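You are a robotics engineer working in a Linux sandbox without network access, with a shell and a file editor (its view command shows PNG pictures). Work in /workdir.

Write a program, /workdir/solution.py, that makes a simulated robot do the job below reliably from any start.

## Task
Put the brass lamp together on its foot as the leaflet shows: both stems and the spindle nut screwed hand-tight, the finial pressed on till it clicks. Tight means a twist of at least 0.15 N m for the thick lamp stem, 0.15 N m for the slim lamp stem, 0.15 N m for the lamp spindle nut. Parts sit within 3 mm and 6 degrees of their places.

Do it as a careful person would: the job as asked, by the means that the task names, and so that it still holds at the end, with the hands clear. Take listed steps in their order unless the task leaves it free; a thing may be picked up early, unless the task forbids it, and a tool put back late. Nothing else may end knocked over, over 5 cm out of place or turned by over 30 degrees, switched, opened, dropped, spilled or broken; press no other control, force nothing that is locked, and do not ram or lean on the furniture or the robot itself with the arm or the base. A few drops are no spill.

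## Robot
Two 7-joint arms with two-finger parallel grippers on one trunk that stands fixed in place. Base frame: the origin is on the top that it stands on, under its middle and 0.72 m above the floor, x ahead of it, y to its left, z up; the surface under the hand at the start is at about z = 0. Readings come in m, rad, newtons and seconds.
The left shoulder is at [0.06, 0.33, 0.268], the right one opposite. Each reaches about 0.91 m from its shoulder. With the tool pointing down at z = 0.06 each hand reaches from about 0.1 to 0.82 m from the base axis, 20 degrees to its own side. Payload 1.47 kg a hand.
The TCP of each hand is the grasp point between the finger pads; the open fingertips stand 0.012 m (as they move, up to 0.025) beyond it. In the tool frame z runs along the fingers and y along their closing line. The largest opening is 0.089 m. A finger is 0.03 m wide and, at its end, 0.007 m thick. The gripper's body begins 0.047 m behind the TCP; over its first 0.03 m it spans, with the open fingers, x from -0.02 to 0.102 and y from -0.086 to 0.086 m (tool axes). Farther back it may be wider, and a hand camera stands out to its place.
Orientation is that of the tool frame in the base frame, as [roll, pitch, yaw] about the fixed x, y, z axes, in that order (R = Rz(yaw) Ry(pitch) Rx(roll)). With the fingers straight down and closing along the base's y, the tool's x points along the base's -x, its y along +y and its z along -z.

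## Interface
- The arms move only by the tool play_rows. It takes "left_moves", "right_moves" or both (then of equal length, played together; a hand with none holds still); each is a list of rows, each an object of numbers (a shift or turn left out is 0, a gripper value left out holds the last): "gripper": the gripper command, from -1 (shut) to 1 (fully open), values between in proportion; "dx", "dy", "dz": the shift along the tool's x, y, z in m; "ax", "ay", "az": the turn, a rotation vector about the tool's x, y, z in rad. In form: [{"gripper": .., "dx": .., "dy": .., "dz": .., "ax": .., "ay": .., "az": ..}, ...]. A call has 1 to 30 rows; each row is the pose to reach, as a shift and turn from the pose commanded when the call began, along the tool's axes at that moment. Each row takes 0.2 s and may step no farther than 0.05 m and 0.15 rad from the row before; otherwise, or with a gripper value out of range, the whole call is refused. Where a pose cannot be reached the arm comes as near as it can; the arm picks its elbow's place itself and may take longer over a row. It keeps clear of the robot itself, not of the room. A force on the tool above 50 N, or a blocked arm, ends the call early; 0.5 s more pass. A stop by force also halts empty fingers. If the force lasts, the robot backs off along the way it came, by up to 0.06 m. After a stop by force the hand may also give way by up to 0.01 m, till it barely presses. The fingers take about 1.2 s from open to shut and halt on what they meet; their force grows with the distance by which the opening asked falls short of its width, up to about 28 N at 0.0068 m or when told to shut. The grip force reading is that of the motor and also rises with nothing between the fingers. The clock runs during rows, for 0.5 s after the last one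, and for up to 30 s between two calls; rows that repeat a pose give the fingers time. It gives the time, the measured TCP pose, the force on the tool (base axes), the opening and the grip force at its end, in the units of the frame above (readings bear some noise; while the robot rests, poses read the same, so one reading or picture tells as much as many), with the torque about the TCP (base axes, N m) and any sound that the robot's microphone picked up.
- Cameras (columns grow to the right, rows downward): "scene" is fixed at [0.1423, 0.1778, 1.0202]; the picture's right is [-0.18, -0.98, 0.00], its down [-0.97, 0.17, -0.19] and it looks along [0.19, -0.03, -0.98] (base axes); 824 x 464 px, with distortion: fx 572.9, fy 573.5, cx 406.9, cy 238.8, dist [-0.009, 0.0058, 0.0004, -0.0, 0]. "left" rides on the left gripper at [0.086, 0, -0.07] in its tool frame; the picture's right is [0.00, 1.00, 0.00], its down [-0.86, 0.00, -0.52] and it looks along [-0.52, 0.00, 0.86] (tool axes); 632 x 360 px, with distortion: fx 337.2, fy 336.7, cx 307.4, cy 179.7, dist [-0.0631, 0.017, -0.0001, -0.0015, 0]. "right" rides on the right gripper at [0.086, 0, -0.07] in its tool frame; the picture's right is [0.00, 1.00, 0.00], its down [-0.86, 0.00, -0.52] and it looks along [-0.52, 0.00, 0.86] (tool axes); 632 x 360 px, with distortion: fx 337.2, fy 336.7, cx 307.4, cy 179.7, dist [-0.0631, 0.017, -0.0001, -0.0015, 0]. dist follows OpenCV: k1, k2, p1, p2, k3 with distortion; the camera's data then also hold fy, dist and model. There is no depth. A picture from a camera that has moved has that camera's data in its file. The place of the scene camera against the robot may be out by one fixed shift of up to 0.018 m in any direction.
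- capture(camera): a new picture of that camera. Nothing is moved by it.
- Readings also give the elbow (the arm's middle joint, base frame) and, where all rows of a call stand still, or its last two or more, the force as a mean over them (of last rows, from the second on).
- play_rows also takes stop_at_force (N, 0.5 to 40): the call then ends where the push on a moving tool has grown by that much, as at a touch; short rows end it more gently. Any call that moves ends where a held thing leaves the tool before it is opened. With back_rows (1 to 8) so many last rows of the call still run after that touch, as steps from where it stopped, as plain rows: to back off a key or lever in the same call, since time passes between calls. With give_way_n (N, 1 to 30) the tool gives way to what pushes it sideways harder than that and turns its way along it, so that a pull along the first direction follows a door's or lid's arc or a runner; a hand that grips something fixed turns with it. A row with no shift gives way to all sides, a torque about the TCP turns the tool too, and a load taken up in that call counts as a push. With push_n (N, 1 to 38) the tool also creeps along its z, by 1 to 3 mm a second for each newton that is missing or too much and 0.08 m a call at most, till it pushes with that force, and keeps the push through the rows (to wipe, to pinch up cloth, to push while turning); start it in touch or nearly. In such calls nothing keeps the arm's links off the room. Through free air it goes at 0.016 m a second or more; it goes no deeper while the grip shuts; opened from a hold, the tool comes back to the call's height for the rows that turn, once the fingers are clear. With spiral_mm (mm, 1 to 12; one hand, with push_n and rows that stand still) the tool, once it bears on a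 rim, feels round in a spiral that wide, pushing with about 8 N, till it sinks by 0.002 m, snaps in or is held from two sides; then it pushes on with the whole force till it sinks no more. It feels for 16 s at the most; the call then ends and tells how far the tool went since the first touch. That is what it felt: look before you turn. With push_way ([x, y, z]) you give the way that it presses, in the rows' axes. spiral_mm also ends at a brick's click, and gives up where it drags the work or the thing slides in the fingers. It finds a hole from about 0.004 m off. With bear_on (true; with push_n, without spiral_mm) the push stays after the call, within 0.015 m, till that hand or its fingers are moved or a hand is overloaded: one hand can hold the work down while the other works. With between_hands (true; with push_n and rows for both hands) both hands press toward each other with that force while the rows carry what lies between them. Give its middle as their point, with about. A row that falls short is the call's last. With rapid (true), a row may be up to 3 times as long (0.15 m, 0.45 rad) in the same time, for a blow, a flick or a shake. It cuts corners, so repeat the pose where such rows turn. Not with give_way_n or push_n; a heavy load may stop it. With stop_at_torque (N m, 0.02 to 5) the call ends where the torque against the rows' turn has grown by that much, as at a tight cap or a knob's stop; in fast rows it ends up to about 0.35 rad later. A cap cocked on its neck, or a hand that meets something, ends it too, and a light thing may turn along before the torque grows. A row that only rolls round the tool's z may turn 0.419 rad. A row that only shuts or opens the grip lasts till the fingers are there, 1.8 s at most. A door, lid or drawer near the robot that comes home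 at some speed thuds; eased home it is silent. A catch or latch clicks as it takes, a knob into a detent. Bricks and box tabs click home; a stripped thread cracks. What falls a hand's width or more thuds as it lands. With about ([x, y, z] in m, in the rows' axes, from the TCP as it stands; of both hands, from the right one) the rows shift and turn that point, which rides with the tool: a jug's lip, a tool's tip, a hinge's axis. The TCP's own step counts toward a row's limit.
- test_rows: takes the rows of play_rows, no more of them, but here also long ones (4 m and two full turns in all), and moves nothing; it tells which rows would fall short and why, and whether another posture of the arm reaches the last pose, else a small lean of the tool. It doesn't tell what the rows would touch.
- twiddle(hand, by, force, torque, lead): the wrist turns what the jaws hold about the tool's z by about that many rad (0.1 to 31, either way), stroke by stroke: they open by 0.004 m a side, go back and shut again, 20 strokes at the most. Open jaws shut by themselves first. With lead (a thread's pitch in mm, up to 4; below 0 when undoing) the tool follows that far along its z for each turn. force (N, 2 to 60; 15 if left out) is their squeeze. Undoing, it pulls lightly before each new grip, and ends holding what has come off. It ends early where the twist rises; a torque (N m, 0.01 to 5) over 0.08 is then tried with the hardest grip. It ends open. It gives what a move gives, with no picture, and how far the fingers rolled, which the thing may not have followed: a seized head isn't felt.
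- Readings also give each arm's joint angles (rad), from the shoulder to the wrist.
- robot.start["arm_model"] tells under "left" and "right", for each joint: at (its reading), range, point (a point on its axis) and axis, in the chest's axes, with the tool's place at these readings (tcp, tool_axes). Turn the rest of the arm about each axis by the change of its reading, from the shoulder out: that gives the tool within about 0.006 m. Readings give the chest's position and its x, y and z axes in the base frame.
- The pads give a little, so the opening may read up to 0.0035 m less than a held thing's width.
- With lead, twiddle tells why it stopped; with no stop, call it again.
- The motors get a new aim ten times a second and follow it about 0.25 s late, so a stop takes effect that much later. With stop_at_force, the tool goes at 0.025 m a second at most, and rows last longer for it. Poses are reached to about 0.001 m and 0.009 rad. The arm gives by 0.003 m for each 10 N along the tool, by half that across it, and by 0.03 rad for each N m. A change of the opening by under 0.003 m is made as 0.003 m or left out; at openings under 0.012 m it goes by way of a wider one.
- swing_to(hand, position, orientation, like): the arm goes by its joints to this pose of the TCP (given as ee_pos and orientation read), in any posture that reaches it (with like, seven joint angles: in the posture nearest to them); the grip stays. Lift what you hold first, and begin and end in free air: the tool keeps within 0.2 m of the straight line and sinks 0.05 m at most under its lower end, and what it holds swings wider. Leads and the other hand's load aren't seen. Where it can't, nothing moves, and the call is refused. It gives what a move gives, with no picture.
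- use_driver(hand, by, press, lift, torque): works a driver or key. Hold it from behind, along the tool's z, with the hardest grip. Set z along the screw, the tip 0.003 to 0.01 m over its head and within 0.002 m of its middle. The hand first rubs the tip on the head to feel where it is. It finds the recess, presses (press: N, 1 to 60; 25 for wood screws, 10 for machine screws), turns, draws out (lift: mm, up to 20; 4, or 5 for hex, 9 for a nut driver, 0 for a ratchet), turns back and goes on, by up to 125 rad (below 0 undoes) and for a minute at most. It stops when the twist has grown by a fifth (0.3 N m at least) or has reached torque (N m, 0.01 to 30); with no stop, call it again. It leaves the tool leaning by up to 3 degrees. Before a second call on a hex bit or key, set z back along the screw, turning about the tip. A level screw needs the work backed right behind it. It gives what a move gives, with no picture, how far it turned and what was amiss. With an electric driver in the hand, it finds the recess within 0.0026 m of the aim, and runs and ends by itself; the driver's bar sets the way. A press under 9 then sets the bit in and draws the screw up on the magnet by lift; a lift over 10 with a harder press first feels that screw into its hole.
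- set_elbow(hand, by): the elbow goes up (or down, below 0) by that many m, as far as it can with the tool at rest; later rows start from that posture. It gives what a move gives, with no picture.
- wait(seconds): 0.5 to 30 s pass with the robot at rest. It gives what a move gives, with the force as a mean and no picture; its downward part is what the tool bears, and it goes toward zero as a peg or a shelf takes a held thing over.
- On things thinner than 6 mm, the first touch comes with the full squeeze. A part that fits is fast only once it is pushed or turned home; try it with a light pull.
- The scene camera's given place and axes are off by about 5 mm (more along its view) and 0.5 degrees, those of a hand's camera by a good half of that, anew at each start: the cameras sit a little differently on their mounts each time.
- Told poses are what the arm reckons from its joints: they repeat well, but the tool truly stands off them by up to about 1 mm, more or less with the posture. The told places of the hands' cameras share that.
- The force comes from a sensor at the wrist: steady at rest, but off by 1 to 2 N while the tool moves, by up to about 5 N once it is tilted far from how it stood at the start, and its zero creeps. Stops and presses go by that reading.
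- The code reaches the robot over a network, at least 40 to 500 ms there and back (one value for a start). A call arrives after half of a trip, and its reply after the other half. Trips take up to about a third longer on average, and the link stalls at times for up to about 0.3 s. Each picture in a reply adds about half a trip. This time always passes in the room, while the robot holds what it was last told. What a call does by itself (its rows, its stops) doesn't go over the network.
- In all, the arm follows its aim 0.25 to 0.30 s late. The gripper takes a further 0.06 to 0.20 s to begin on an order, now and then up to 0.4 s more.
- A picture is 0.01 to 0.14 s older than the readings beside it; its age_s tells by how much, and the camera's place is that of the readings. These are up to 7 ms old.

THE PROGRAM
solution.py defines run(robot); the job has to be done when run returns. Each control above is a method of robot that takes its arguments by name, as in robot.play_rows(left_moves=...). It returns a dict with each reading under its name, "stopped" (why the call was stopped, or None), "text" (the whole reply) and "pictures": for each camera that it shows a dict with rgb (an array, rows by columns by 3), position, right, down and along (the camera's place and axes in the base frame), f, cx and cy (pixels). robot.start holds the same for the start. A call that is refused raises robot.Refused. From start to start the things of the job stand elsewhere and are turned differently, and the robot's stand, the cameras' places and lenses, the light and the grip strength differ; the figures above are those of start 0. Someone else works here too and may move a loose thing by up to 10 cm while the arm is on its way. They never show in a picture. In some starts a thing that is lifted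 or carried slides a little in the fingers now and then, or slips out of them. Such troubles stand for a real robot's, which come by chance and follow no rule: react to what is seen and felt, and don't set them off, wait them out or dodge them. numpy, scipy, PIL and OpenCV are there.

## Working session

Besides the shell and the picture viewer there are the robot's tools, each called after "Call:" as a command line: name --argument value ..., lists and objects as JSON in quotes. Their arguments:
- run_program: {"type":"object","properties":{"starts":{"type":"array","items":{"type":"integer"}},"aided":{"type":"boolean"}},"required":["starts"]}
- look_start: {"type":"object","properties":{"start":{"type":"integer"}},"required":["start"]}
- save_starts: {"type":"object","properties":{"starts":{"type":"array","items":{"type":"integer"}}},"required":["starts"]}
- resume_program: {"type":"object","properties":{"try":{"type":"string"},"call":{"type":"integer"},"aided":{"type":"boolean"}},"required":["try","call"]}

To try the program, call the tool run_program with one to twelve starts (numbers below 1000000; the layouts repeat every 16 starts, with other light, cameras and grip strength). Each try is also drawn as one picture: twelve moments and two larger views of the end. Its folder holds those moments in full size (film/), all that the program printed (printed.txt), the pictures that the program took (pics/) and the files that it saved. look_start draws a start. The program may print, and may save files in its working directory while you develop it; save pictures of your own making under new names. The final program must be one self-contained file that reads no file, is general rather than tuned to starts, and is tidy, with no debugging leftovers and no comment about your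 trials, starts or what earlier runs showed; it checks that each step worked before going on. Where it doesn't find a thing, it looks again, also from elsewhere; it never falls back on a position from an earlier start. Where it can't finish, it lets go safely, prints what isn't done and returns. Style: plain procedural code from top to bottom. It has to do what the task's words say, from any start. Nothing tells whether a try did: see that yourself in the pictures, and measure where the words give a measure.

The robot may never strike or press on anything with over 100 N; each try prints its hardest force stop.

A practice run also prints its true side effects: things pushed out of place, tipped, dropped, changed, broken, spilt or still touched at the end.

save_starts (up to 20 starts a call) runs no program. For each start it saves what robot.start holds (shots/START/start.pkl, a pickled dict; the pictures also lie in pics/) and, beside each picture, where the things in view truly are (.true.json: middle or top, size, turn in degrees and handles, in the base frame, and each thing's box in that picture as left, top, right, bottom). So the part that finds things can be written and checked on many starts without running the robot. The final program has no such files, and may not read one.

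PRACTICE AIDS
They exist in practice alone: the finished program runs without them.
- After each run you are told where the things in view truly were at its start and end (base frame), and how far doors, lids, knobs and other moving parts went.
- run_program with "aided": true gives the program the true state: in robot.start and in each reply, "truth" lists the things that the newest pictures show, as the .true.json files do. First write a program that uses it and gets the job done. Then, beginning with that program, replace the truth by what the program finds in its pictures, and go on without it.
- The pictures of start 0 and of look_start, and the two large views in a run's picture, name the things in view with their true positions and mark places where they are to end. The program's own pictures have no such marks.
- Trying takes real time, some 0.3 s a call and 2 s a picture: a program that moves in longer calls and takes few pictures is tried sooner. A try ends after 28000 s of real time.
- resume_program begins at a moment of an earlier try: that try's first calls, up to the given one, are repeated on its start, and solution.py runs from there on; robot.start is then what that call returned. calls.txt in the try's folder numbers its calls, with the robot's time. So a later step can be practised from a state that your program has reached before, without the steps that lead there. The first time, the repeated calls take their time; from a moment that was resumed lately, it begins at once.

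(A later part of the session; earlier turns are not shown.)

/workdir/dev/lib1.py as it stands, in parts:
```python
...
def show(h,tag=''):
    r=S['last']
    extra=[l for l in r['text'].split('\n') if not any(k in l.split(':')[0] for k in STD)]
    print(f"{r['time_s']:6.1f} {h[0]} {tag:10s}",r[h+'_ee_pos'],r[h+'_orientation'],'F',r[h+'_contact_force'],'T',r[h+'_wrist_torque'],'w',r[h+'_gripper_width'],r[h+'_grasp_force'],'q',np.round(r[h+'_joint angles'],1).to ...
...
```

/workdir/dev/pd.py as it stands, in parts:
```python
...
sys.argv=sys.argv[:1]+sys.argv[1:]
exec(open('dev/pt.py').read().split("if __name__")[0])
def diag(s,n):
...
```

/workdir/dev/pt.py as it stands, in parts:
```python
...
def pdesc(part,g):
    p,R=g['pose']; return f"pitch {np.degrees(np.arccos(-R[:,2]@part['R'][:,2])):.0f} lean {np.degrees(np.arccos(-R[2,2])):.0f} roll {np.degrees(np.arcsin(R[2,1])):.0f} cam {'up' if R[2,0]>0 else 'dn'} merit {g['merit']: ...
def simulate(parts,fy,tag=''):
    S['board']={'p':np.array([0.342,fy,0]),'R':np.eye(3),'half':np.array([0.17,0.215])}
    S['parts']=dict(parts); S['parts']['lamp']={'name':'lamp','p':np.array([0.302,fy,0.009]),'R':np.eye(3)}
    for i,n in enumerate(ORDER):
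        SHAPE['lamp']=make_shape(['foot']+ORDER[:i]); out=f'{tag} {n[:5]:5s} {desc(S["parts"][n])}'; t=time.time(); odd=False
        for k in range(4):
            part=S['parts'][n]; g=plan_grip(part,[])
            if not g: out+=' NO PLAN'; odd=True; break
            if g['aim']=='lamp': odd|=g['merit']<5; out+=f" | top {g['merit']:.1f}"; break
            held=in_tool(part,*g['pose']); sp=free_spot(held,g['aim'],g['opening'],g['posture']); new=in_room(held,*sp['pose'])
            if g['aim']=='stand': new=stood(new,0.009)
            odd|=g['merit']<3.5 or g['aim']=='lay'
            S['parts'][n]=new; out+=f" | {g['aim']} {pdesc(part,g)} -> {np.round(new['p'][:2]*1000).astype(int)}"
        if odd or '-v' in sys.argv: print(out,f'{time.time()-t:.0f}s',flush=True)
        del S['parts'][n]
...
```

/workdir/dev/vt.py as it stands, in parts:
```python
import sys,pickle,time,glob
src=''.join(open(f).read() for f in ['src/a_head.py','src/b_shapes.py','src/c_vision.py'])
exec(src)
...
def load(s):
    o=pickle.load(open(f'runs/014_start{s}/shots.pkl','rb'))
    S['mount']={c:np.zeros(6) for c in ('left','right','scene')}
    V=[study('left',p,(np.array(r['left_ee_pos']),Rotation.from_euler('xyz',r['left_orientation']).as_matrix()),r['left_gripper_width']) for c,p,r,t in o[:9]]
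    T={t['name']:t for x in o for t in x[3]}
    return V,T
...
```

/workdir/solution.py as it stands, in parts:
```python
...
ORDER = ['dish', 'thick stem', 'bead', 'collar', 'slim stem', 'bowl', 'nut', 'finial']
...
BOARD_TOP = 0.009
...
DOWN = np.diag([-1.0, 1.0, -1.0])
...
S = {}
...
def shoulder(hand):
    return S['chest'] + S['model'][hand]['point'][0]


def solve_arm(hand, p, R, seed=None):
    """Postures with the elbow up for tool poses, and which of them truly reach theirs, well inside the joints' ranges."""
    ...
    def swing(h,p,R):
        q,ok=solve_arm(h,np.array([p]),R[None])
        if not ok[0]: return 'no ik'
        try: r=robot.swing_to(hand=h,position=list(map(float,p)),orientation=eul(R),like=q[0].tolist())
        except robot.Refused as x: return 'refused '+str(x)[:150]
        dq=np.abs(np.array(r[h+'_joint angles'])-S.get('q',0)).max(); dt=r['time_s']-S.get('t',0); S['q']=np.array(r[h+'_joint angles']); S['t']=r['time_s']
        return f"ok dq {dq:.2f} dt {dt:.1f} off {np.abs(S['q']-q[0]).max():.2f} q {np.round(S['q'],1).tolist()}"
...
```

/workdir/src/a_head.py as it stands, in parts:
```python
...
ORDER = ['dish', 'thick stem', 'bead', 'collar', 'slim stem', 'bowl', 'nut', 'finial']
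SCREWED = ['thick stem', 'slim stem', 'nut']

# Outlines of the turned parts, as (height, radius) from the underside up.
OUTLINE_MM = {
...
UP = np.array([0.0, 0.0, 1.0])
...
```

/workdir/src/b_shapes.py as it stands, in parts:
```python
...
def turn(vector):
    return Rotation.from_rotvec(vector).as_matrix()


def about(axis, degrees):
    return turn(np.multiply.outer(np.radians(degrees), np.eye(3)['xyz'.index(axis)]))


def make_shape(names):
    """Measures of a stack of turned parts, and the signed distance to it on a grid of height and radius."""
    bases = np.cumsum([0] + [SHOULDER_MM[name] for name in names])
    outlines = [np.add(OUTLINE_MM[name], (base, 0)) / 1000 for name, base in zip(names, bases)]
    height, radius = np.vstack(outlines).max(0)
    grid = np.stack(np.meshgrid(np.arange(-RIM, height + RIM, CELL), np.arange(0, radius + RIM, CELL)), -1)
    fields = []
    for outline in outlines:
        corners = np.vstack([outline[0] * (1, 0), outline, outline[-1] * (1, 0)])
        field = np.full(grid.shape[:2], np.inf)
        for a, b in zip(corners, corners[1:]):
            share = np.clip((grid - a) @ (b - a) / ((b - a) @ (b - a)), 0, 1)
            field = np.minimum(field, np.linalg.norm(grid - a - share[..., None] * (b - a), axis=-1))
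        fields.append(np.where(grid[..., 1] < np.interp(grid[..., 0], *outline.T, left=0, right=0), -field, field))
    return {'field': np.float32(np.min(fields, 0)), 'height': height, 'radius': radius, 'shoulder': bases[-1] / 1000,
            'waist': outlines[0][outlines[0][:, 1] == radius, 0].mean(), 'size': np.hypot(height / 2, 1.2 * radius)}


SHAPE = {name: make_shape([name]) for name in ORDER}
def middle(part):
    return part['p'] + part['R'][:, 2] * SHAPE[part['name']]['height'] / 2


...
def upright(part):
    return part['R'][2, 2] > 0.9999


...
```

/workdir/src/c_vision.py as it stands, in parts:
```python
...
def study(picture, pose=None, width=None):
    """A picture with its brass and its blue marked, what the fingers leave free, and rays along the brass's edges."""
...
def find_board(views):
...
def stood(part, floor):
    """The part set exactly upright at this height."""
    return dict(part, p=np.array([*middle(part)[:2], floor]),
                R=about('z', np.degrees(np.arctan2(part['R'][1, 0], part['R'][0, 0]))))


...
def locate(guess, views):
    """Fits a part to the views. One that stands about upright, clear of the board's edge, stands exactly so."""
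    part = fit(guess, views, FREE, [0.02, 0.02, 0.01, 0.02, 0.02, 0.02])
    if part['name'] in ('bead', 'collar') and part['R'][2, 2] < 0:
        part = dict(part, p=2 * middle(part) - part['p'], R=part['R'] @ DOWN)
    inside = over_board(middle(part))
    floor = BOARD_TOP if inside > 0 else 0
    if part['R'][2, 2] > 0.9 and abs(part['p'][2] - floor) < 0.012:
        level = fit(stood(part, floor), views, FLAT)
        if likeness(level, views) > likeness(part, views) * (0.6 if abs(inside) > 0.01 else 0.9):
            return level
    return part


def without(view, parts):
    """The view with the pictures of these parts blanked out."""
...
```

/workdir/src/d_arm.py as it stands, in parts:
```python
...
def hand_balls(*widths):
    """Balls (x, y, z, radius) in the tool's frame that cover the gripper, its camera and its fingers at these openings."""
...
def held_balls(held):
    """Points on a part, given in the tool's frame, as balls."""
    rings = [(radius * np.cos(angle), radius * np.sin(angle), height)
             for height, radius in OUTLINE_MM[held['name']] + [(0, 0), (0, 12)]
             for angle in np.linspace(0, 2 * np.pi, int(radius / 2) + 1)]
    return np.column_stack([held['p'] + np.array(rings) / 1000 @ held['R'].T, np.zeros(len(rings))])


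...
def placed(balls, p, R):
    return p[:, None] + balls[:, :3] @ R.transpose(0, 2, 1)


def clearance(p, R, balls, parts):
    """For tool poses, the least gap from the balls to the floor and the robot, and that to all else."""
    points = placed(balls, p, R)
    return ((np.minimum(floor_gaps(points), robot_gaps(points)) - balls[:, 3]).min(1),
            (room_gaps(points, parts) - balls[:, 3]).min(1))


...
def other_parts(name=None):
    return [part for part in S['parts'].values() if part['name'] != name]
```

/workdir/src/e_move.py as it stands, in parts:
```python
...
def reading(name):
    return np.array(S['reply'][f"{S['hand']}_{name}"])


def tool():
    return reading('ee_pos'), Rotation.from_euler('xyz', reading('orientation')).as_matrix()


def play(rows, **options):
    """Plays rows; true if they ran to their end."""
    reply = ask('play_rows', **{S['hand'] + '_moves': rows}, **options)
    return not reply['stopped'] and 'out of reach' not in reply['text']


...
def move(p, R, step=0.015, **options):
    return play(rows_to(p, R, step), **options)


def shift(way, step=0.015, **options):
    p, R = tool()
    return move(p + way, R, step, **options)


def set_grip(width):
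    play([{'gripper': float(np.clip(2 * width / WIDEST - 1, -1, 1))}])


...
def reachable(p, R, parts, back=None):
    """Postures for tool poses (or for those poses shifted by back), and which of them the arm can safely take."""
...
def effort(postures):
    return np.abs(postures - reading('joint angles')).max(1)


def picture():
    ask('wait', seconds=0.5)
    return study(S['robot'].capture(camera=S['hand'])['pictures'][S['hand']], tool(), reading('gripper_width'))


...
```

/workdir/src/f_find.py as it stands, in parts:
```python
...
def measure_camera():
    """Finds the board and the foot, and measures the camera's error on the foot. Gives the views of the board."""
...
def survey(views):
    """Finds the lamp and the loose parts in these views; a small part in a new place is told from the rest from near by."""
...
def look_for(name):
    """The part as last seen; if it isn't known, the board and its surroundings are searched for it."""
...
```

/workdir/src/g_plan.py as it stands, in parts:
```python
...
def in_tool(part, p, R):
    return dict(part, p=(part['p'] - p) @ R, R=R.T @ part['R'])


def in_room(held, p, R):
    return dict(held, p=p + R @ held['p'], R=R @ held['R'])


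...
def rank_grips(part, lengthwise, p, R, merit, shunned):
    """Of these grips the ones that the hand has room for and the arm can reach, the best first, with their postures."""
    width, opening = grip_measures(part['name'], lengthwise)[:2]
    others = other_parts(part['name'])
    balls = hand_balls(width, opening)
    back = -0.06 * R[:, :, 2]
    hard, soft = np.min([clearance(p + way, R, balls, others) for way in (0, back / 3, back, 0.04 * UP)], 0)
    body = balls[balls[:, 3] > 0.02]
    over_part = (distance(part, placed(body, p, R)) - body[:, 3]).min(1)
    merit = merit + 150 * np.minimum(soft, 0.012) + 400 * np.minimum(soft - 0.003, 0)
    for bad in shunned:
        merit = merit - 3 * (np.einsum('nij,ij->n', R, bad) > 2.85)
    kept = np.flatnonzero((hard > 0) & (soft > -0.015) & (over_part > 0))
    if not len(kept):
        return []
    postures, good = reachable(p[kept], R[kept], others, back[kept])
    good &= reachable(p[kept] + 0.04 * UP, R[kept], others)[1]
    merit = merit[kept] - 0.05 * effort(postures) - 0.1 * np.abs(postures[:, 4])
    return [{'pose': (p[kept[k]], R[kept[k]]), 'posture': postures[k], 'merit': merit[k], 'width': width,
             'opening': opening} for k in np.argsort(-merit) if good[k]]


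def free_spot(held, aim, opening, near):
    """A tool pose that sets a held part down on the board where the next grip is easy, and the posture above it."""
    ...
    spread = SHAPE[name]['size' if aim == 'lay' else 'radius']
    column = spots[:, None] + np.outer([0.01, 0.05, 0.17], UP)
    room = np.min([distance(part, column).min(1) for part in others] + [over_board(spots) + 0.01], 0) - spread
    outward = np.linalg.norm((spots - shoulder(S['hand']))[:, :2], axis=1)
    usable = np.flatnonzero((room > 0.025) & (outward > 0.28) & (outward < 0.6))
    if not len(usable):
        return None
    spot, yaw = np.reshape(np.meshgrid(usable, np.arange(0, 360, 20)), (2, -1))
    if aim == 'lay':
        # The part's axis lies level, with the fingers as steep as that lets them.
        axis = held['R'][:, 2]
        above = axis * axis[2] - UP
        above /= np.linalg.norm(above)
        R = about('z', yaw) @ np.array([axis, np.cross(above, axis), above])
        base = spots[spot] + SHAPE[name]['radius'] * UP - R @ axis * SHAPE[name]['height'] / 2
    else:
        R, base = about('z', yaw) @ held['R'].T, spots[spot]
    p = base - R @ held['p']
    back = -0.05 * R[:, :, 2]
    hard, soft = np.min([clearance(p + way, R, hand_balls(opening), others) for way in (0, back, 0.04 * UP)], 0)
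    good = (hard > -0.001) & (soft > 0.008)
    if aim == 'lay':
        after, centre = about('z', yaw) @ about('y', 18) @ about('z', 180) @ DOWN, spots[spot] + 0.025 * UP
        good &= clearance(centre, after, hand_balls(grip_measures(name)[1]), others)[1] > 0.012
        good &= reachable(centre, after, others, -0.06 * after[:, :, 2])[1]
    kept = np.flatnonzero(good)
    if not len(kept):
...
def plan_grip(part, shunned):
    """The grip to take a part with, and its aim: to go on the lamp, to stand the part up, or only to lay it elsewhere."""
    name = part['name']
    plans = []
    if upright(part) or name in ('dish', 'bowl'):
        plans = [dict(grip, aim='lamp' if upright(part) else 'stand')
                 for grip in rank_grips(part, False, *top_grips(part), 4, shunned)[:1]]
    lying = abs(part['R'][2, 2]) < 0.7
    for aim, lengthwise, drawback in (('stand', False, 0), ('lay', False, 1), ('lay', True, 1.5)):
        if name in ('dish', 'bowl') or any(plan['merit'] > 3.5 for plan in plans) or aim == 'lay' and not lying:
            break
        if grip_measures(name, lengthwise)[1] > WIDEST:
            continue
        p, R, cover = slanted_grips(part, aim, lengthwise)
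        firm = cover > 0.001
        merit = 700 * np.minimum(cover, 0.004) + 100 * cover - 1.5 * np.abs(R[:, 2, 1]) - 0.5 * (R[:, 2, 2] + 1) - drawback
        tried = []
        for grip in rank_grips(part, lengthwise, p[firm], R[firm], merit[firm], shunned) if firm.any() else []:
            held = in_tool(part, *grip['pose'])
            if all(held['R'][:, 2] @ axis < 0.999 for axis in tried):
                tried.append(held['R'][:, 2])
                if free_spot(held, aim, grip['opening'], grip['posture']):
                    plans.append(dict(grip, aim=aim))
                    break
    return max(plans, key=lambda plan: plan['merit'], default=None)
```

```bash
cd /workdir; python3 - <<'E'
s=open('src/g_plan.py').read()
a=s.index("    if aim == 'lay':\n        # The part's axis lies level"); b=s.index("    back = -0.05 * R")
s=s[:a]+'''    # A long part is laid level; a flat one that can't be set down flat is let go aslant, and settles by itself.
    axis = held['R'][:, 2] * (-np.sign(held['R'][2, 2]) if name in FLAT_PARTS else 1)
    tilt = 0 if aim == 'stand' else max(np.arccos(-axis[2]) - 0.5, 0) if name in FLAT_PARTS else np.pi / 2
    above = np.cross(axis, np.cross(axis, [1e-6, 0, 1]))
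    above /= np.linalg.norm(above)
    R = about('z', yaw) @ turn([0, tilt, 0]) @ np.array([-above, np.cross(above, axis), axis])
    p = spots[spot] - R @ middle(held) * (1, 1, 0) - UP * (held_balls(held)[:, :3] @ R[0, 2]).min()
'''+s[b:]
s=s.replace("    if aim == 'lay':\n        after,","    if aim == 'lay' and name not in FLAT_PARTS:\n        after,")
s=s.replace("""    lying = abs(part['R'][2, 2]) < 0.7
""","").replace("aim == 'lay' and not lying","aim == 'lay' and upright(part)")
open('src/g_plan.py','w').write(s)
s=open('src/a_head.py').read()
s=s.replace("SCREWED = ['thick stem', 'slim stem', 'nut']\n","SCREWED = ['thick stem', 'slim stem', 'nut']\nFLAT_PARTS = ['bead', 'collar']\n")
open('src/a_head.py','w').write(s)
s=open('src/c_vision.py').read()
s=s.replace("part['name'] in ('bead', 'collar') and","part['name'] in FLAT_PARTS and")
open('src/c_vision.py','w').write(s)
s=open('dev/pd.py').read()
s=s.replace("        width, opening =","        if not len(p): continue\n        width, opening =")
open('dev/pd.py','w').write(s)
s=open('dev/pt.py').read()
s=s.replace("if g['aim']=='stand': new=stood","if g['aim']=='stand' or n in FLAT_PARTS: new=stood").replace("np.arccos(-R[2,2])","np.arccos(min(1,-R[2,2]))")
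open('dev/pt.py','w').write(s)
E
python3 dev/pd.py 14:nut 0:nut; python3 dev/pt.py 7 0 -v
```

```text
14 nut [145 245  13] az -129 tilt 81 fy 0.225
  stand 1280 {'hold': 440, 'hard': 149, 'soft': 1272, 'over': 1280, 'ik': 631, 'arm': 1280, 'back': 626} all 0
     w/o hold 131 best hold 0.0 hard 1.6 soft 62.3 arm 65.5
     w/o hard 140 best hold 3.6 hard -46.5 soft 78.1 arm 127.4
  lay 2010 {'hold': 494, 'hard': 425, 'soft': 1576, 'over': 2010, 'ik': 849, 'arm': 1972, 'back': 806} all 0
     w/o hold 151 best hold 0.1 hard 2.2 soft 66.2 arm 66.0
     w/o hard 63 best hold 4.3 hard -8.7 soft 76.4 arm 114.1
     w/o ik 2 best hold 1.1 hard 0.7 soft -9.3 arm 42.8
  lay 270 {'hold': 132, 'hard': 37, 'soft': 188, 'over': 270, 'ik': 44, 'arm': 230, 'back': 24} all 0
     w/o soft 4 best hold 5.6 hard 1.0 soft -32.3 arm 22.9
0 nut [150 229  12] az -134 tilt 91 fy 0.17500000000000002
  stand 1000 {'hold': 212, 'hard': 95, 'soft': 1000, 'over': 1000, 'ik': 561, 'arm': 1000, 'back': 557} all 0
     w/o hold 95 best hold 0.0 hard 1.9 soft 51.9 arm 62.4
     w/o hard 68 best hold 2.3 hard -41.9 soft 80.5 arm 135.8
  lay 2160 {'hold': 356, 'hard': 534, 'soft': 1706, 'over': 2160, 'ik': 1055, 'arm': 2106, 'back': 999} all 2
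      ok pitch 130 lean 40 roll 9 cam up merit 1.1 w 24 [-27.   0.   8.] True
      ok pitch 130 lean 40 roll -9 cam dn merit 1.1 w 24 [27. -0.  8.] True
     w/o hold 258 best hold 1.1 hard 2.5 soft 50.1 arm 63.0
     w/o hard 43 best hold 2.6 hard 1.0 soft 81.1 arm 139.1
     w/o soft 2 best hold 1.1 hard 1.0 soft 16.7 arm 31.0
     w/o over 2 best hold 1.1 hard 1.0 soft 16.7 arm 31.0
     w/o ik 2 best hold 1.1 hard 1.0 soft 16.7 arm 31.0
     w/o arm 2 best hold 1.1 hard 1.0 soft 16.7 arm 31.0
     w/o back 2 best hold 1.1 hard 1.0 soft 16.7 arm 31.0
  lay 270 {'hold': 186, 'hard': 50, 'soft': 202, 'over': 270, 'ik': 47, 'arm': 236, 'back': 30} all 4
      ok pitch 90 lean 29 roll -1 cam dn merit 3.2 w 40 [ 14. -20.  19.] True
      ok pitch 90 lean 29 roll -1 cam dn merit 2.7 w 40 [ 11. -20.  23.] True
      ok pitch 90 lean 24 roll -1 cam dn merit 3.2 w 40 [ 14. -20.  21.] True
      ok pitch 90 lean 24 roll -1 cam dn merit 2.5 w 40 [ 10. -20.  23.] True
     w/o hold 10 best hold 3.2 hard 3.0 soft -0.3 arm 33.6
     w/o hard 4 best hold 3.2 hard 3.0 soft -0.3 arm 31.9
     w/o soft 9 best hold 3.7 hard 3.0 soft -0.3 arm 31.9
     w/o over 4 best hold 3.2 hard 3.0 soft -0.3 arm 31.9
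     w/o ik 6 best hold 4.0 hard 3.0 soft 3.5 arm 42.8
     w/o arm 4 best hold 3.2 hard 3.0 soft -0.3 arm 31.9
     w/o back 4 best hold 3.2 hard 3.0 soft -0.3 arm 31.9
7 dish  [373 458  16] az 0 tilt 0 | top 5.8 0s
7 thick [325 171  25] az 126 tilt 92 | stand pitch 72 lean 20 roll -5 cam dn merit 4.8 w 32 -> [467 475] | top 5.8 0s
7 bead  [164 420  16] az -178 tilt 43 | lay pitch 70 lean 27 roll 1 cam dn merit 3.9 w 38 -> [442 450] | top 5.8 1s
7 colla [258 487  14] az 0 tilt 0 | top 5.7 0s
7 slim  [139 150  13] az 126 tilt 93 | lay pitch 110 lean 17 roll 1 cam dn merit 4.0 w 25 -> [339 193] | stand pitch 72 lean 18 roll -0 cam dn merit 4.9 w 25 -> [392 150] | top 5.7 1s
7 bowl  [477 169  18] az 0 tilt 0 | top 5.7 0s
7 nut   [211 146  22] az -11 tilt 91 | stand pitch 72 lean 19 roll -1 cam dn merit 5.0 w 24 -> [467 175] | top 5.7 0s
7 finia [413 351  23] az -121 tilt 91 | stand pitch 72 lean 20 roll 7 cam dn merit 4.4 w 25 -> [467 150] | top 5.7 0s
0 dish  [404 304  16] az 0 tilt 0 | top 5.8 0s
0 thick [305   9  25] az 166 tilt 91 | stand pitch 72 lean 19 roll 2 cam dn merit 4.9 w 32 -> [442 325] | top 5.8 1s
0 bead  [208 320  19] az 0 tilt 0 | stand pitch 24 lean 24 roll 0 cam dn merit 4.9 w 38 -> [417 300] | top 5.8 2s
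0 colla [306 336  14] az 0 tilt 0 | top 5.8 0s
0 slim  [171 148  19] az -53 tilt 77 | stand pitch 72 lean 5 roll -0 cam dn merit 5.1 w 25 -> [342  25] | top 5.7 1s
0 bowl  [447  90  18] az 0 tilt 0 | top 5.7 0s
0 nut   [150 229  12] az -134 tilt 91 | lay pitch 130 lean 40 roll -9 cam dn merit 1.2 w 24 -> [432 287] | stand pitch 72 lean 18 roll -0 cam dn merit 4.8 w 24 -> [442 325] | top 5.8 3s
0 finia [546 328  10] az -57 tilt 110 | lay pitch 80 lean 31 roll 7 cam up merit 2.5 w 25 -> [400 289] | stand pitch 72 lean 18 roll 0 cam dn merit 5.0 w 25 -> [442  25] | top 5.7 2s
```

```bash
cd /workdir; cat > dev/fb.py <<'E'
exec(open('dev/pt.py').read().split("if __name__")[0])
for s in range(16):
    r=pickle.load(open(f'shots/{s}/start.pkl','rb'))
    b=find_board([study(r['pictures']['scene'])])
    print(s,np.round(b['p'][:2],3),np.round(b['half'],3),np.round(np.degrees(np.arctan2(b['R'][1,0],b['R'][0,0]))),np.round(r['left_ee_pos'],2),np.round(r['right_ee_pos'],2),np.round(r['left_joint angles'],1),np.round(r['right_joint angles'],1))
print(r.keys()); print(r['arm_model']['left']['range'])
E
python3 dev/fb.py; cat dev/lib1.py | head -120; ls runs | tail -5
```

```text
0 [0.345 0.164] [0.17  0.213] 1.0 [0.34 0.49 0.36] [0.39 0.03 0.32] [-0.9 -0.6  0.3  2.2  0.1  1.5  2.5] [ 0.7  0.   0.1  1.7 -0.   1.4 -2.3]
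1 [0.339 0.18 ] [0.172 0.217] 0.0 [0.35 0.54 0.36] [0.46 0.02 0.32] [-1.  -0.4  0.3  2.1  0.1  1.5  2.4] [ 0.6  0.2  0.1  1.5 -0.   1.4 -2.4]
2 [0.333 0.195] [0.172 0.216] 0.0 [0.39 0.51 0.33] [0.39 0.06 0.35] [-0.8 -0.4  0.2  2.1  0.1  1.4  2.6] [ 0.8  0.1  0.1  1.6 -0.   1.5 -2.3]
3 [0.327 0.217] [0.168 0.212] 0.0 [0.33 0.47 0.36] [0.46 0.03 0.3 ] [-0.9 -0.6  0.3  2.2  0.2  1.6  2.5] [ 0.6  0.2  0.1  1.6 -0.   1.4 -2.4]
4 [0.331 0.227] [0.172 0.216] 0.0 [0.4  0.45 0.27] [0.39 0.06 0.29] [-1.  -0.5  0.5  2.3  0.2  1.3  2.6] [ 0.8  0.1  0.1  1.7 -0.   1.3 -2.3]
5 [0.348 0.222] [0.173 0.219] 0.0 [0.4  0.44 0.3 ] [0.51 0.03 0.26] [-0.7 -0.4  0.4  2.2  0.2  1.3  2.7] [ 0.5  0.3  0.3  1.5 -0.1  1.3 -2.4]
6 [0.35 0.24] [0.171 0.215] -0.0 [0.37 0.53 0.32] [0.46 0.02 0.36] [-0.8 -0.4  0.2  2.2  0.1  1.4  2.5] [ 0.6  0.2  0.1  1.4 -0.   1.5 -2.4]
7 [0.337 0.323] [0.172 0.216] 0.0 [0.36 0.53 0.36] [0.49 0.02 0.28] [-1.  -0.4  0.3  2.   0.1  1.5  2.4] [ 0.4  0.3  0.3  1.5 -0.1  1.3 -2.4]
8 [0.346 0.217] [0.171 0.216] 0.0 [0.39 0.51 0.3 ] [0.46 0.03 0.33] [-1.1 -0.4  0.5  2.2  0.2  1.3  2.5] [ 0.6  0.2  0.1  1.5 -0.   1.4 -2.4]
9 [0.354 0.245] [0.171 0.216] 0.0 [0.34 0.39 0.35] [0.39 0.07 0.34] [-0.7 -0.7  0.3  2.2  0.2  1.6  2.7] [ 0.8  0.1  0.1  1.6 -0.   1.4 -2.2]
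10 [0.324 0.179] [0.169 0.214] 0.0 [0.36 0.4  0.34] [0.46 0.02 0.31] [-0.6 -0.6  0.3  2.2  0.2  1.5  2.7] [ 0.6  0.2  0.2  1.6 -0.   1.4 -2.4]
11 [0.343 0.229] [0.17  0.214] 0.0 [0.38 0.43 0.32] [0.5  0.01 0.31] [-0.8 -0.6  0.4  2.2  0.2  1.4  2.6] [ 0.4  0.3  0.3  1.5 -0.1  1.4 -2.4]
12 [0.348 0.233] [0.171 0.216] 0.0 [0.35 0.54 0.33] [0.46 0.03 0.32] [-0.9 -0.4  0.2  2.2  0.1  1.4  2.4] [ 0.6  0.2  0.1  1.5 -0.   1.4 -2.4]
13 [0.336 0.183] [0.169 0.212] 0.0 [0.42 0.51 0.28] [0.49 0.02 0.3 ] [-0.8 -0.3  0.3  2.2  0.1  1.2  2.6] [ 0.5  0.3  0.3  1.5 -0.1  1.4 -2.4]
14 [0.343 0.21 ] [0.168 0.211] 0.0 [0.36 0.55 0.36] [0.38 0.07 0.32] [-1.  -0.4  0.3  2.   0.1  1.5  2.4] [ 0.8  0.1  0.1  1.6 -0.   1.4 -2.2]
15 [0.332 0.318] [0.169 0.215] 0.0 [0.38 0.45 0.3 ] [0.46 0.08 0.3 ] [-0.6 -0.5  0.2  2.3  0.1  1.3  2.7] [ 0.7  0.3  0.1  1.4 -0.   1.4 -2.3]
dict_keys(['stopped', 'text', 'time_s', 'left_ee_pos', 'left_orientation', 'left_contact_force', 'left_wrist_torque', 'left_gripper_width', 'left_grasp_force', 'left_joint angles', 'left_elbow', 'right_ee_pos', 'right_orientation', 'right_contact_force', 'right_wrist_torque', 'right_gripper_width', 'right_grasp_force', 'right_joint angles', 'right_elbow', 'chest position', 'chest axes', 'pictures', 'arm_model'])
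[[-3.05433, 3.05433], [-2.02458, 2.05949], [-3.05433, 3.05433], [-0.05236, 3.15905], [-3.05433, 3.05433], [-1.65806, 3.10669], [-3.05433, 3.05433]]
import numpy as np, cv2, pickle
from scipy.spatial.transform import Rotation as Rot
S = {}; AIM={}
DOWN = np.diag([-1.,1,-1])
def rz(a): return Rot.from_rotvec([0,0,a]).as_matrix()
def ry(a): return Rot.from_rotvec([0,a,0]).as_matrix()
def rx(a): return Rot.from_rotvec([a,0,0]).as_matrix()
def down(deg): return rz(np.radians(deg))@DOWN
def begin(robot):
    S['robot']=robot; S['last']=robot.start; S['shots']=[]; S['model']=robot.start.get('arm_model') or MODEL0; S['chest']=np.array([0,0,0.268])
    for h in ('left','right'): AIM[h]=pose(h)
def pose(h):
    r = S['last']
    return np.array(r[h+'_ee_pos']), Rot.from_euler('xyz', r[h+'_orientation']).as_matrix()
STD=('ee_pos','orientation','contact_force','wrist_torque','gripper_width','grasp_force','joint angles','elbow','time_s','chest','joints allow','mean force')
def show(h,tag=''):
    r=S['last']
    extra=[l for l in r['text'].split('\n') if not any(k in l.split(':')[0] for k in STD)]
    print(f"{r['time_s']:6.1f} {h[0]} {tag:10s}",r[h+'_ee_pos'],r[h+'_orientation'],'F',r[h+'_contact_force'],'T',r[h+'_wrist_torque'],'w',r[h+'_gripper_width'],r[h+'_grasp_force'],'q',np.round(r[h+'_joint angles'],1).tolist(),*extra)
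def row(p0,R0,p,R,g=None):
    d = R0.T@(p-p0); a = Rot.from_matrix(R0.T@R).as_rotvec()
    o = dict(dx=d[0],dy=d[1],dz=d[2],ax=a[0],ay=a[1],az=a[2])
    if g is not None: o['gripper']=g
    return {k:float(v) for k,v in o.items()}
def play(h,rows,tag='',**kw):
    r=S['last']=S['robot'].play_rows(**{h+'_moves':rows},**kw)
    AIM[h]=pose(h); show(h,tag)
    return r
def move(h,p,R=None,w=None,step=0.04,turn=0.13,hold=0,tag='move',**kw):
    p=np.array(p,float)
    if R is None: R=AIM[h][1]
    g=None if w is None else float(np.clip(w/0.0445-1,-1,1))
    while True:
        p0,R0=AIM[h]
        rv=Rot.from_matrix(R0.T@R).as_rotvec()
        n=max(1,int(np.ceil(max(np.linalg.norm(p-p0)/step,np.linalg.norm(rv)/turn))))
        m=min(n,30-hold)
        P=[(p0+(p-p0)*i/n,R0@Rot.from_rotvec(rv*i/n).as_matrix()) for i in range(1,m+1)]
        rows=[row(p0,R0,*x,g) for x in P]
        rows+=[rows[-1]]*hold
        r=play(h,rows,tag,**kw)
        p1,R1=pose(h)
        if r['stopped'] or 'out of reach' in r['text'] or 'push_n' in kw: break
        AIM[h]=P[-1]
        if m==n: break
    return r
def shift(h,d,**kw): return move(h,AIM[h][0]+d,**kw)
def grip(h,w): return move(h,AIM[h][0],w=w,tag='grip')
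def touch(h,d,f=3,step=0.002): return shift(h,d,step=step,stop_at_force=f,tag='touch')
def wait(h,s=0.5):
    S['last']=S['robot'].wait(seconds=s); show(h,'wait'); return S['last']
def look_pose(target,dist,yaw,elev):
    R=rz(np.radians(yaw))@ry(-np.radians(59-elev))@DOWN
    along=R@np.array([-0.517,0,0.856])
    cam=np.array(target)-dist*along
    return cam-R@np.array([0.086,0,-0.07]),R
def shot(c):
    r=S['robot'].capture(camera=c)
    S['shots'].append((c,r['pictures'][c],S['last'],r.get('truth')))
    pickle.dump(S['shots'],open('shots.pkl','wb'))
    return r
def truth(name,c='scene'):
    for t in shot(c).get('truth',[]):
        if name in t['name']:
            print('   truth',t['name'],t['centre'],t['yaw'],t['tilt'],t['foot_top_z'])
            return t
    print('   truth: not seen',name)
def reach(w): return 0.0251-0.055+np.sqrt(0.055**2-(w/2-0.008)**2)
def twid(h,**kw):
    S['last']=S['robot'].twiddle(hand=h,**kw); AIM[h]=pose(h); show(h,'twiddle')
def resume(robot):
    robot.start.update(robot.wait(seconds=0.5)); begin(robot)
014_start14
014_start5
014_start7
014_start8
015_start7
```

```bash
cd /workdir; python3 - <<'E'
s=open('src/g_plan.py').read()
s=s.replace("""    back = -0.06 * R[:, :, 2]
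    hard, soft = np.min([clearance(p + way, R, balls, others) for way in (0, back / 3, back, 0.04 * UP)], 0)
    body""","""    top = part['p'] + part['R'][:, 2] * SHAPE[part['name']]['height']
    back = -R[:, :, 2] * np.maximum(0.06, 0.05 + np.sum((p - top) * R[:, :, 2], 1))[:, None]
    hard, soft = np.min([clearance(p + way, R, balls, others) for way in (0, back / 3, back, 0.04 * UP)], 0)
    body""")
open('src/g_plan.py','w').write(s)
s=open('src/b_shapes.py').read()
s=s.replace("""    return {'field': np.float32(np.min(fields, 0)), 'height': height, 'radius': radius, 'shoulder': bases[-1] / 1000,
            'waist': outlines[0][outlines[0][:, 1] == radius, 0].mean(), 'size': np.hypot(height / 2, 1.2 * radius)}""",
"""    return {'field': np.float32(np.min(fields, 0)), 'height': height, 'radius': radius, 'shoulder': bases[-1] / 1000,
            'stud': max([outline[-1, 0] for outline in outlines if outline[-1, 1] < 0.004], default=0),
            'waist': outlines[0][outlines[0][:, 1] == radius, 0].mean(), 'size': np.hypot(height / 2, 1.2 * radius)}""")
open('src/b_shapes.py','w').write(s)
open('src/h_task.py','w').write('''

# ---------------------------------------------------------------- handling the parts

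def holding(grip):
    return -0.0055 < reading('gripper_width') - grip['width'] < 0.004


def let_go(opening, back):
    set_grip(opening)
    S['held'] = None
    shift(-back * tool()[1][:, 2])


def forget(name):
    S['held'] = None
    S['parts'].pop(name, None)


def held_as_seen(view):
    """The held part, fitted to a view of it: it may have slid or tipped between the pads."""
    p, R = tool()
    part = in_room(S['held'], p, R)
    views = [without(view, other_parts())]
    ways = np.array([[*R[:, 0], 0, 0, 0], [*R[:, 2], 0, 0, 0], [0, 0, 0, *R[:, 1]]])
    seen = fit(part, views, ways, [0.003, 0.0007, 0.0007])
    return in_tool(seen, p, R) if likeness(seen, views) > 0.4 else S['held']


def take(name, shunned):
    """Picks a part up and gives the grip that holds it; None if that failed. Grips that failed are added to shunned."""
    part = look_for(name)
    grip = plan_grip(part, shunned)
    if not grip:
        return forget(name)
    set_grip(grip['opening'])
    if not go(grip['posture']):
        return shunned.append(grip['pose'][1])
    views = [without(picture(), other_parts(name))]
    seen = fit(part, views, FLAT)
    if likeness(seen, views) < 0.45 or np.abs(seen['p'] - part['p']).max() > 0.01:
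        return forget(name)

    start = tool()
    held = in_tool(part, *grip['pose'])
    R = seen['R'] @ held['R'].T
    p = seen['p'] - R @ held['p']
    if move(p - 0.045 * R[:, 2], R, stop_at_force=8) and move(p - 0.006 * R[:, 2], R, 0.005, stop_at_force=5):
        # The dish's hub is low, so the fingertips go down till they touch the floor of the dish.
        move(p + 0.003 * R[:, 2] * (name == 'dish'), R, 0.001, stop_at_force=3)
    if np.linalg.norm(tool()[0] - p) < 0.003:
        set_grip(grip['width'] - 0.004)
        set_grip(grip['width'] - 0.008)
        if holding(grip):
            S['held'] = in_tool(seen, *tool())
            S['held']['p'][1] = held['p'][1]
            del S['parts'][name]
            if shift(0.04 * UP, 0.006, stop_at_force=15) and holding(grip):
                return grip
    shunned.append(R)
    set_grip(grip['opening'])
    forget(name)
    move(*start)
    return None


def set_down(grip, aim):
    """Stands or lays the held part on a free spot of the board."""
    name = S['held']['name']
    spot = free_spot(S['held'], aim, grip['opening'], reading('joint angles'))
    if spot and go(spot['posture']) and holding(grip):
        p, R = spot['pose']
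        move(p + 0.008 * UP, R, 0.005, stop_at_force=4)
    if not holding(grip):
        return forget(name)
    height = placed(held_balls(S['held']), *(value[None] for value in tool()))[0, :, 2].min()
    shift(-(height + 0.003) * UP, 0.001, stop_at_force=3)
    part = in_room(S['held'], *tool())
    S['parts'][name] = stood(part, BOARD_TOP) if aim != 'lay' or name in FLAT_PARTS else part
    let_go(grip['opening'], 0.05)


def height_over_seat():
    return in_room(S['held'], *tool())['p'][2] - S['parts']['lamp']['p'][2] - SHAPE['lamp']['shoulder']


def come_beside_lamp():
    """Brings the held part upright beside the lamp's top, where the camera sees both."""
    lamp, held, shape = S['parts']['lamp'], S['held'], SHAPE['lamp']
    yaw, side = np.reshape(np.meshgrid(np.arange(0, 360, 15), [-0.1, 0.1]), (2, -1))
    R = about('z', yaw) @ held['R'].T
    home = lamp['p'] + shape['shoulder'] * UP - R @ held['p']
    beside = home + (shape['height'] - shape['shoulder'] + 0.025) * UP + side[:, None] * R[:, :, 1]
    postures, good = reachable(home, R, other_parts(), beside - home)
    balls = np.vstack([hand_balls(WIDEST), held_balls(held)])
    room = np.min([*clearance(beside, R, balls, other_parts()), *clearance(home, R, hand_balls(WIDEST), other_parts('lamp'))], 0)
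    cost = 0.2 * effort(postures) + 2 * np.maximum(np.abs(postures[:, 6]) - 1, 0) - 100 * np.minimum(room, 0.03)
    return any(go(postures[k]) for k in [k for k in np.argsort(cost) if good[k] and room[k] > 0.005][:1])


def seat(grip):
    """Sets the held part on the lamp's stud, as far as it goes by itself. True if it is there."""
    name, shape = S['held']['name'], SHAPE['lamp']
    if not come_beside_lamp() or not holding(grip):
        return False
    view = picture()
    S['held'] = held_as_seen(view)
    views = [without(view, [in_room(S['held'], *tool())] + other_parts('lamp'))]
    lamp = fit(S['parts']['lamp'], views, FLAT[:2])
    if likeness(lamp, views) < 0.45 or S['held']['R'][2, 2] > -0.998:
        return False
    S['parts']['lamp'] = lamp
    R = tool()[1]
    home = lamp['p'] + shape['shoulder'] * UP - R @ S['held']['p']
    stud = shape['stud'] - shape['shoulder']
    if not move(home + (shape['height'] - shape['shoulder'] + 0.025) * UP, R):
        return False
    if move(home + (stud + 0.005) * UP, R, 0.005, stop_at_force=4):
        move(home - 0.003 * UP, R, 0.001, stop_at_force=3)
    if holding(grip) and stud - 0.002 < height_over_seat() < stud + 0.003:
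        play([{}], push_n=8, spiral_mm=4)
    if holding(grip) and height_over_seat() < (stud - 0.002 if name in SCREWED + ['finial'] else 0.003):
        return True
    shift((shape['height'] - shape['shoulder'] + 0.025 - height_over_seat()) * UP, 0.006)
    return False


def screw_on(grip):
    """Runs the seated part down its thread and tightens it. True if it is home and tight."""
    play([{'az': 0.1 * k} for k in range(1, 7)], push_n=6)
    for _ in range(5):
        reply = ask('twiddle', hand=S['hand'], by=31, force=15, torque=0.05, lead=1.25)
        if 'rose' in reply['text']:
            break
    for _ in range(3):
        rest = reading('wrist_torque')[2]
        set_grip(0)
        play([{}], push_n=12)
        play([{'az': 0.02 * k} for k in range(1, 31)], push_n=12, stop_at_torque=0.25)
        twist = abs(reading('wrist_torque')[2] - rest)
        set_grip(grip['opening'])
        if twist > 0.22:
            return True
    return False


def press_on(grip):
    """Presses the finial home. True if it clicked."""
    set_grip(0)
    play([{}] * 15, push_n=38)
    return 'click' in S['reply']['text']


def put_on(name):
    """Takes a part, standing it up first if need be, and puts it on the lamp for good."""
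    shunned = []
    for _ in range(14):
        grip = take(name, shunned)
        if grip and grip['aim'] != 'lamp':
            S['held'] = held_as_seen(picture())
            set_down(grip, grip['aim'])
        elif grip and not seat(grip):
            set_down(grip, 'stand')
        elif grip:
            done = screw_on(grip) if name in SCREWED else press_on(grip) if name == 'finial' else True
            let_go(grip['opening'], max(SHAPE[name]['height'], SHAPE['lamp']['height'] - SHAPE['lamp']['shoulder']) + 0.02)
            if not done:
                raise RuntimeError(f'the {name} would not go home')
            S['loose'].remove(name)
            SHAPE['lamp'] = make_shape(['foot'] + ORDER[:ORDER.index(name) + 1])
            return
    raise RuntimeError(f'the {name} could not be put on')


# ---------------------------------------------------------------- the job

def park(hand):
    side = np.sign(shoulder(hand)[1])
    p = shoulder(hand) + (0.27, -0.08 * side, 0.07)
    swing(hand, solve_arm(hand, p[None], (about('z', 180 - 20 * side) @ DOWN)[None])[0][0])


def run(robot):
    S.update(robot=robot, reply=robot.start, model=robot.start['arm_model'], chest=np.array(robot.start['chest position']),
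             mount=np.zeros(6), held=None, parts={}, loose=list(ORDER))
    SHAPE['lamp'] = make_shape(['foot'])
    S['board'] = find_board([study(robot.start['pictures']['scene'])])
    S['hand'], idle = ('left', 'right') if S['board']['p'][1] > 0 else ('right', 'left')
    try:
        park(idle)
        survey(measure_camera())
        for name in ORDER:
            put_on(name)
    except RuntimeError as trouble:
        print(f"Not done: {', '.join(S['loose'])}; {trouble}.")
''')
open('dev/wrap.py','w').write('''

# ======== dev wrapper
import pickle, time, traceback, sys
LOG = open('log.txt', 'w')
STD=('ee_pos','orientation','contact_force','wrist_torque','gripper_width','grasp_force','joint angles','elbow','time_s','chest','joints allow','mean force','truth')
KEY={'thick stem':'thick','slim stem':'slim','nut':'nut','finial':'finial','dish':'dish','bowl':'oil bowl','bead':'bead','collar':'collar','lamp':'lamp foot'}
D = {'calls': 0, 'depth': 0, 'pics': 0, 'truth': {}}
def log(*a):
    print('  ' * D['depth'] + ' '.join(str(x) for x in a), file=LOG, flush=True)
def mm(v): return '[' + ' '.join(f'{x*1000:.1f}' for x in v) + ']'
def desc(p):
    if not p: return 'None'
    a=p['R'][:,2]; return f"{p['name']} mid {mm(middle(p))} az {np.degrees(np.arctan2(a[1],a[0])):.0f} tilt {np.degrees(np.arccos(np.clip(a[2],-1,1))):.1f}"
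def tru(name):
    t=[v for k,v in D['truth'].items() if KEY[name] in k]
    return f"truth {mm(t[0]['centre'])} tilt {t[0].get('tilt')}" if t else ''
def snap(tag):
    pickle.dump(({k:v for k,v in S.items() if k not in ('robot','reply')}, {k:v for k,v in S['reply'].items() if k!='pictures'}), open(f"S{D['calls']:03d}_{tag}.pkl",'wb'))
class Spy:
    def __init__(s, robot): s.r = robot; s.start = robot.start; s.Refused = robot.Refused
    def __getattr__(s, name):
        def call(**kw):
            D['calls'] += 1
            try: r = getattr(s.r, name)(**kw)
            except s.r.Refused as e:
                log(D['calls'], name, 'REFUSED', e); raise
            for t in r.get('truth') or []: D['truth'][t['name']] = t
            h = S.get('hand', 'left')
            if name == 'capture':
                D['pics'] += 1
                pickle.dump((r['pictures'][kw['camera']], {k:v for k,v in S['reply'].items() if k!='pictures'}, r.get('truth')), open(f"P{D['calls']:03d}.pkl",'wb'))
                log(D['calls'], 'capture', D['pics']); return r
            if name == 'test_rows': log(D['calls'], name, r['text']); return r
            extra=[l for l in r['text'].split('\\n') if not any(k in l.split(':')[0] for k in STD)]
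            opt={k:v for k,v in kw.items() if k not in ('left_moves','right_moves','position','orientation','like','hand','seconds')}
            rows=kw.get(h+'_moves')
            what=f"{len(rows)}x" + ','.join(f"{k}{v*(1000 if k[0]=='d' else 1):.2g}" for k,v in rows[-1].items() if abs(v)>(3e-4 if k[0]=='d' else 0.01)) if rows else name
            if name != 'wait' or extra:
                log(D['calls'], f"t{r['time_s']:.0f}", what, *[f'{k}={v}' for k,v in opt.items()], mm(r[h+'_ee_pos']), 'F', *r[h+'_contact_force'], 'Tz', r[h+'_wrist_torque'][2], f"w{r[h+'_gripper_width']*1000:.1f}/{r[h+'_grasp_force']}", *(['q', np.round(r[h+'_joint angles'],1).tolist()] if name=='swing_to' else []), *extra)
            return r
        return call
def traced(name, show=lambda r, *a: r, keep=False):
    inner = globals()[name]
    def outer(*a, **k):
        if keep: snap(name)
        if keep is not None: log('>', name, *[x for x in a if isinstance(x, str)])
        D['depth'] += keep is not None
        try: r = inner(*a, **k)
        finally: D['depth'] -= keep is not None
        log('<', name, show(r, *a))
        return r
    globals()[name] = outer
def gdesc(g, part=None, *a):
    if not g: return None
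    p,R=g['pose']
    return f"{g['aim']} merit {g['merit']:.1f} w {g['width']*1e3:.0f} lean {np.degrees(np.arccos(min(1,-R[2,2]))):.0f} roll {np.degrees(np.arcsin(R[2,1])):.0f}" + (f" pitch {np.degrees(np.arccos(np.clip(-R[:,2]@part['R'][:,2],-1,1))):.0f} of {desc(part)}" if isinstance(part, dict) else '')
def hdesc(h): return f"base {mm(h['p'])} axis {np.round(h['R'][:,2],3)}"
traced('put_on', keep=True); traced('take', gdesc, True); traced('set_down', keep=True); traced('seat', keep=True); traced('screw_on', keep=True); traced('press_on', keep=True)
traced('plan_grip', gdesc, None)
traced('measure_camera', lambda r: f"mount {mm(S['mount'])} board {mm(S['board']['p'])} {mm(S['board']['half'])}")
traced('survey', lambda r, *a: ''.join(f"\\n      {desc(p)} {tru(n)}" for n, p in S['parts'].items()), True)
traced('held_as_seen', lambda r, *a: hdesc(S['held']) + ' -> ' + hdesc(r), None)
_like = likeness
def likeness(part, views):
    r = _like(part, views)
    who = sys._getframe(1).f_code.co_name
    if who in ('take', 'seat', 'held_as_seen', 'survey', 'check_lamp'): log('  like', who, f'{r:.2f}', desc(part), tru(part['name']))
    return r
_go = go
def go(*a):
    r = _go(*a)
    if not r: log('go FAILED'); snap('gofail'); pickle.dump(a, open(f"G{D['calls']:03d}.pkl", 'wb'))
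    return r
_run = run
def run(robot):
    t = time.process_time()
    try:
        if RESUME:
            S.update(pickle.loads(RESUME)[0]); S.update(robot=Spy(robot), reply=robot.start)
            SHAPE['lamp'] = make_shape(['foot'] + [n for n in ORDER if n not in S['loose']])
            ask('wait', seconds=0.5)
            resumed()
        else:
            _run(Spy(robot))
    except Exception:
        print(traceback.format_exc()[-1200:]); log(traceback.format_exc())
    print(f"loose {S['loose']} calls {D['calls']} pics {D['pics']} t {S['reply']['time_s']:.0f} cpu {time.process_time()-t:.0f}")
RESUME = None
''')
open('dev/build.sh','w').write('''#!/bin/bash
# build.sh [final | SNAPSHOT.pkl "python statements"]
cd /workdir
cat src/*.py > solution.py
[ "$1" = final ] && exit
cat dev/wrap.py >> solution.py
if [ -n "$1" ]; then
python3 - "$1" "$2" >> solution.py <<'X'
import sys,textwrap
print('RESUME =',repr(open(sys.argv[1],'rb').read()))
print('def resumed():'); print(textwrap.indent(sys.argv[2] or "for name in list(S['loose']): put_on(name)",'    '))
X
fi
python3 -c "import ast;ast.parse(open('solution.py').read())"
''')
E
chmod +x dev/build.sh; dev/build.sh; python3 -m pyflakes solution.py 2>/dev/null | head; python3 -c "import solution"; cat runs/015_start7/calls.txt | head -20; ls runs/015_start7
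```

```text
1 3.5 s swing_to
2 7.3 s swing_to
3 7.5 s test_rows
4 10.3 s swing_to
5 10.6 s test_rows
6 12.8 s swing_to
7 13.1 s test_rows
8 17.1 s swing_to
9 17.4 s test_rows
10 20.1 s swing_to
11 20.4 s test_rows
12 22.7 s swing_to
13 22.9 s test_rows
14 27.0 s swing_to
15 27.2 s test_rows
16 30.0 s swing_to
17 30.3 s test_rows
18 32.5 s swing_to
19 32.8 s test_rows
20 36.9 s swing_to
calls.txt
film
film.png
pics
printed.txt
solution.py
```

Call:
run_program --starts '[10]' --aided true

```text
start 10: the program ran to its end; ended at 72 s after 44 calls; force stops 0; side effects: none; picture: runs/016_start10/film.png
truly, at the start (base frame, m): lamp drip dish middle [0.419, 0.312, 0.016], turned 73.0 degrees; round lamp bead middle [0.233, 0.353, 0.019], turned -164.0 degrees; flat lamp collar middle [0.299, 0.273, 0.014], turned -96.0 degrees; spouted oil bowl middle [0.463, 0.002, 0.018], turned -15.0 degrees; thick lamp stem middle [0.203, 0.269, 0.025], turned 85.0 degrees; slim lamp stem middle [0.132, -0.08, 0.013], turned 49.0 degrees; lamp spindle nut middle [0.192, 0.129, 0.022], turned 39.0 degrees; pointed lamp finial middle [0.51, 0.336, 0.023], turned 4.0 degrees; mug middle [0.383, 0.525, 0.124], turned -128.0 degrees; mug middle [0.314, 0.532, 0.124], turned -114.0 degrees; tea cup middle [0.473, 0.531, 0.116], turned -97.0 degrees; sugar bowl lid middle [0.55, -0.125, 0.076], turned -90.0 degrees; tea cup middle [0.547, 0.523, 0.116], turned -92.0 degrees; sugar bowl middle [0.55, -0.125, 0.033], turned -90.0 degrees; lamp leaflet middle [0.665, 0.175, 0.133], turned -90.0 degrees; serving tray middle [0.45, 0.6, 0.1], turned -90.0 degrees
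truly, at the end (base frame, m): lamp drip dish middle [0.419, 0.312, 0.016], turned 73.0 degrees; round lamp bead middle [0.233, 0.353, 0.019], turned -164.0 degrees; flat lamp collar middle [0.299, 0.273, 0.014], turned -96.0 degrees; spouted oil bowl middle [0.463, 0.002, 0.018], turned -15.0 degrees; thick lamp stem middle [0.203, 0.269, 0.025], turned 85.0 degrees; slim lamp stem middle [0.132, -0.08, 0.013], turned 49.0 degrees; lamp spindle nut middle [0.192, 0.129, 0.022], turned 39.0 degrees; pointed lamp finial middle [0.51, 0.336, 0.023], turned 4.0 degrees; lamp foot middle [0.302, 0.175, 0.034], turned -90.0 degrees; blue polishing board middle [0.342, 0.175, 0.005], turned -90.0 degrees; mug middle [0.314, 0.532, 0.124], turned -114.0 degrees; mug middle [0.383, 0.525, 0.124], turned -128.0 degrees; milk jug middle [0.48, -0.25, 0.05], turned 60.0 degrees; tea cup middle [0.473, 0.531, 0.116], turned -97.0 degrees; saucer middle [0.275, -0.32, 0.009], turned -90.0 degrees; saucer middle [0.275, -0.155, 0.009], turned -90.0 degrees
 File "solution.py", line 1109, in run
    _run(Spy(robot))
    ~~~~^^^^^^^^^^^^
  File "solution.py", line 1020, in run
    survey(measure_camera())
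    ~~~~~~^^^^^^^^^^^^^^^^^^
  File "solution.py", line 1073, in outer
    try: r = inner(*a, **k)
             ~~~~~^^^^^^^^^
  File "solution.py", line 670, in survey
    close = [without(view, sure.values()) for view in close]
             ~~~~~~~^^^^^^^^^^^^^^^^^^^^^
  File "solution.py", line 345, in without
    near, gaps = pixels_near(part, view, 250000)
                 ~~~~~~~~~~~^^^^^^^^^^^^^^^^^^^^
  File "solution.py", line 240, in pixels_near
    return near, ray_gaps(part, eye, rays[near])
                 ~~~~~~~~^^^^^^^^^^^^^^^^^^^^^^^
  File "solution.py", line 116, in ray_gaps
    gaps = distance(part, eye + depths[..., None] * rays[:, None])
  File "solution.py", line 103, in distance
    near = cv2.remap(shape['field'], (z + RIM) / CELL, radius / CELL, cv2.INTER_LINEAR, borderMode=cv2.BORDER_REPLICATE)
cv2.error: OpenCV(4.12.0) /io/opencv/modules/imgproc/src/imgwarp.cpp:1713: error: (-215:Assertion failed) dst.cols < SHRT_MAX && dst.rows < SHRT_MAX && src.cols < SHRT_MAX && src.rows < SHRT_MAX in function 'remap'


loose ['dish', 'thick stem', 'bead', 'collar', 'slim stem', 'bowl', 'nut', 'finial'] calls 44 pics 14 t 72 cpu 18
```

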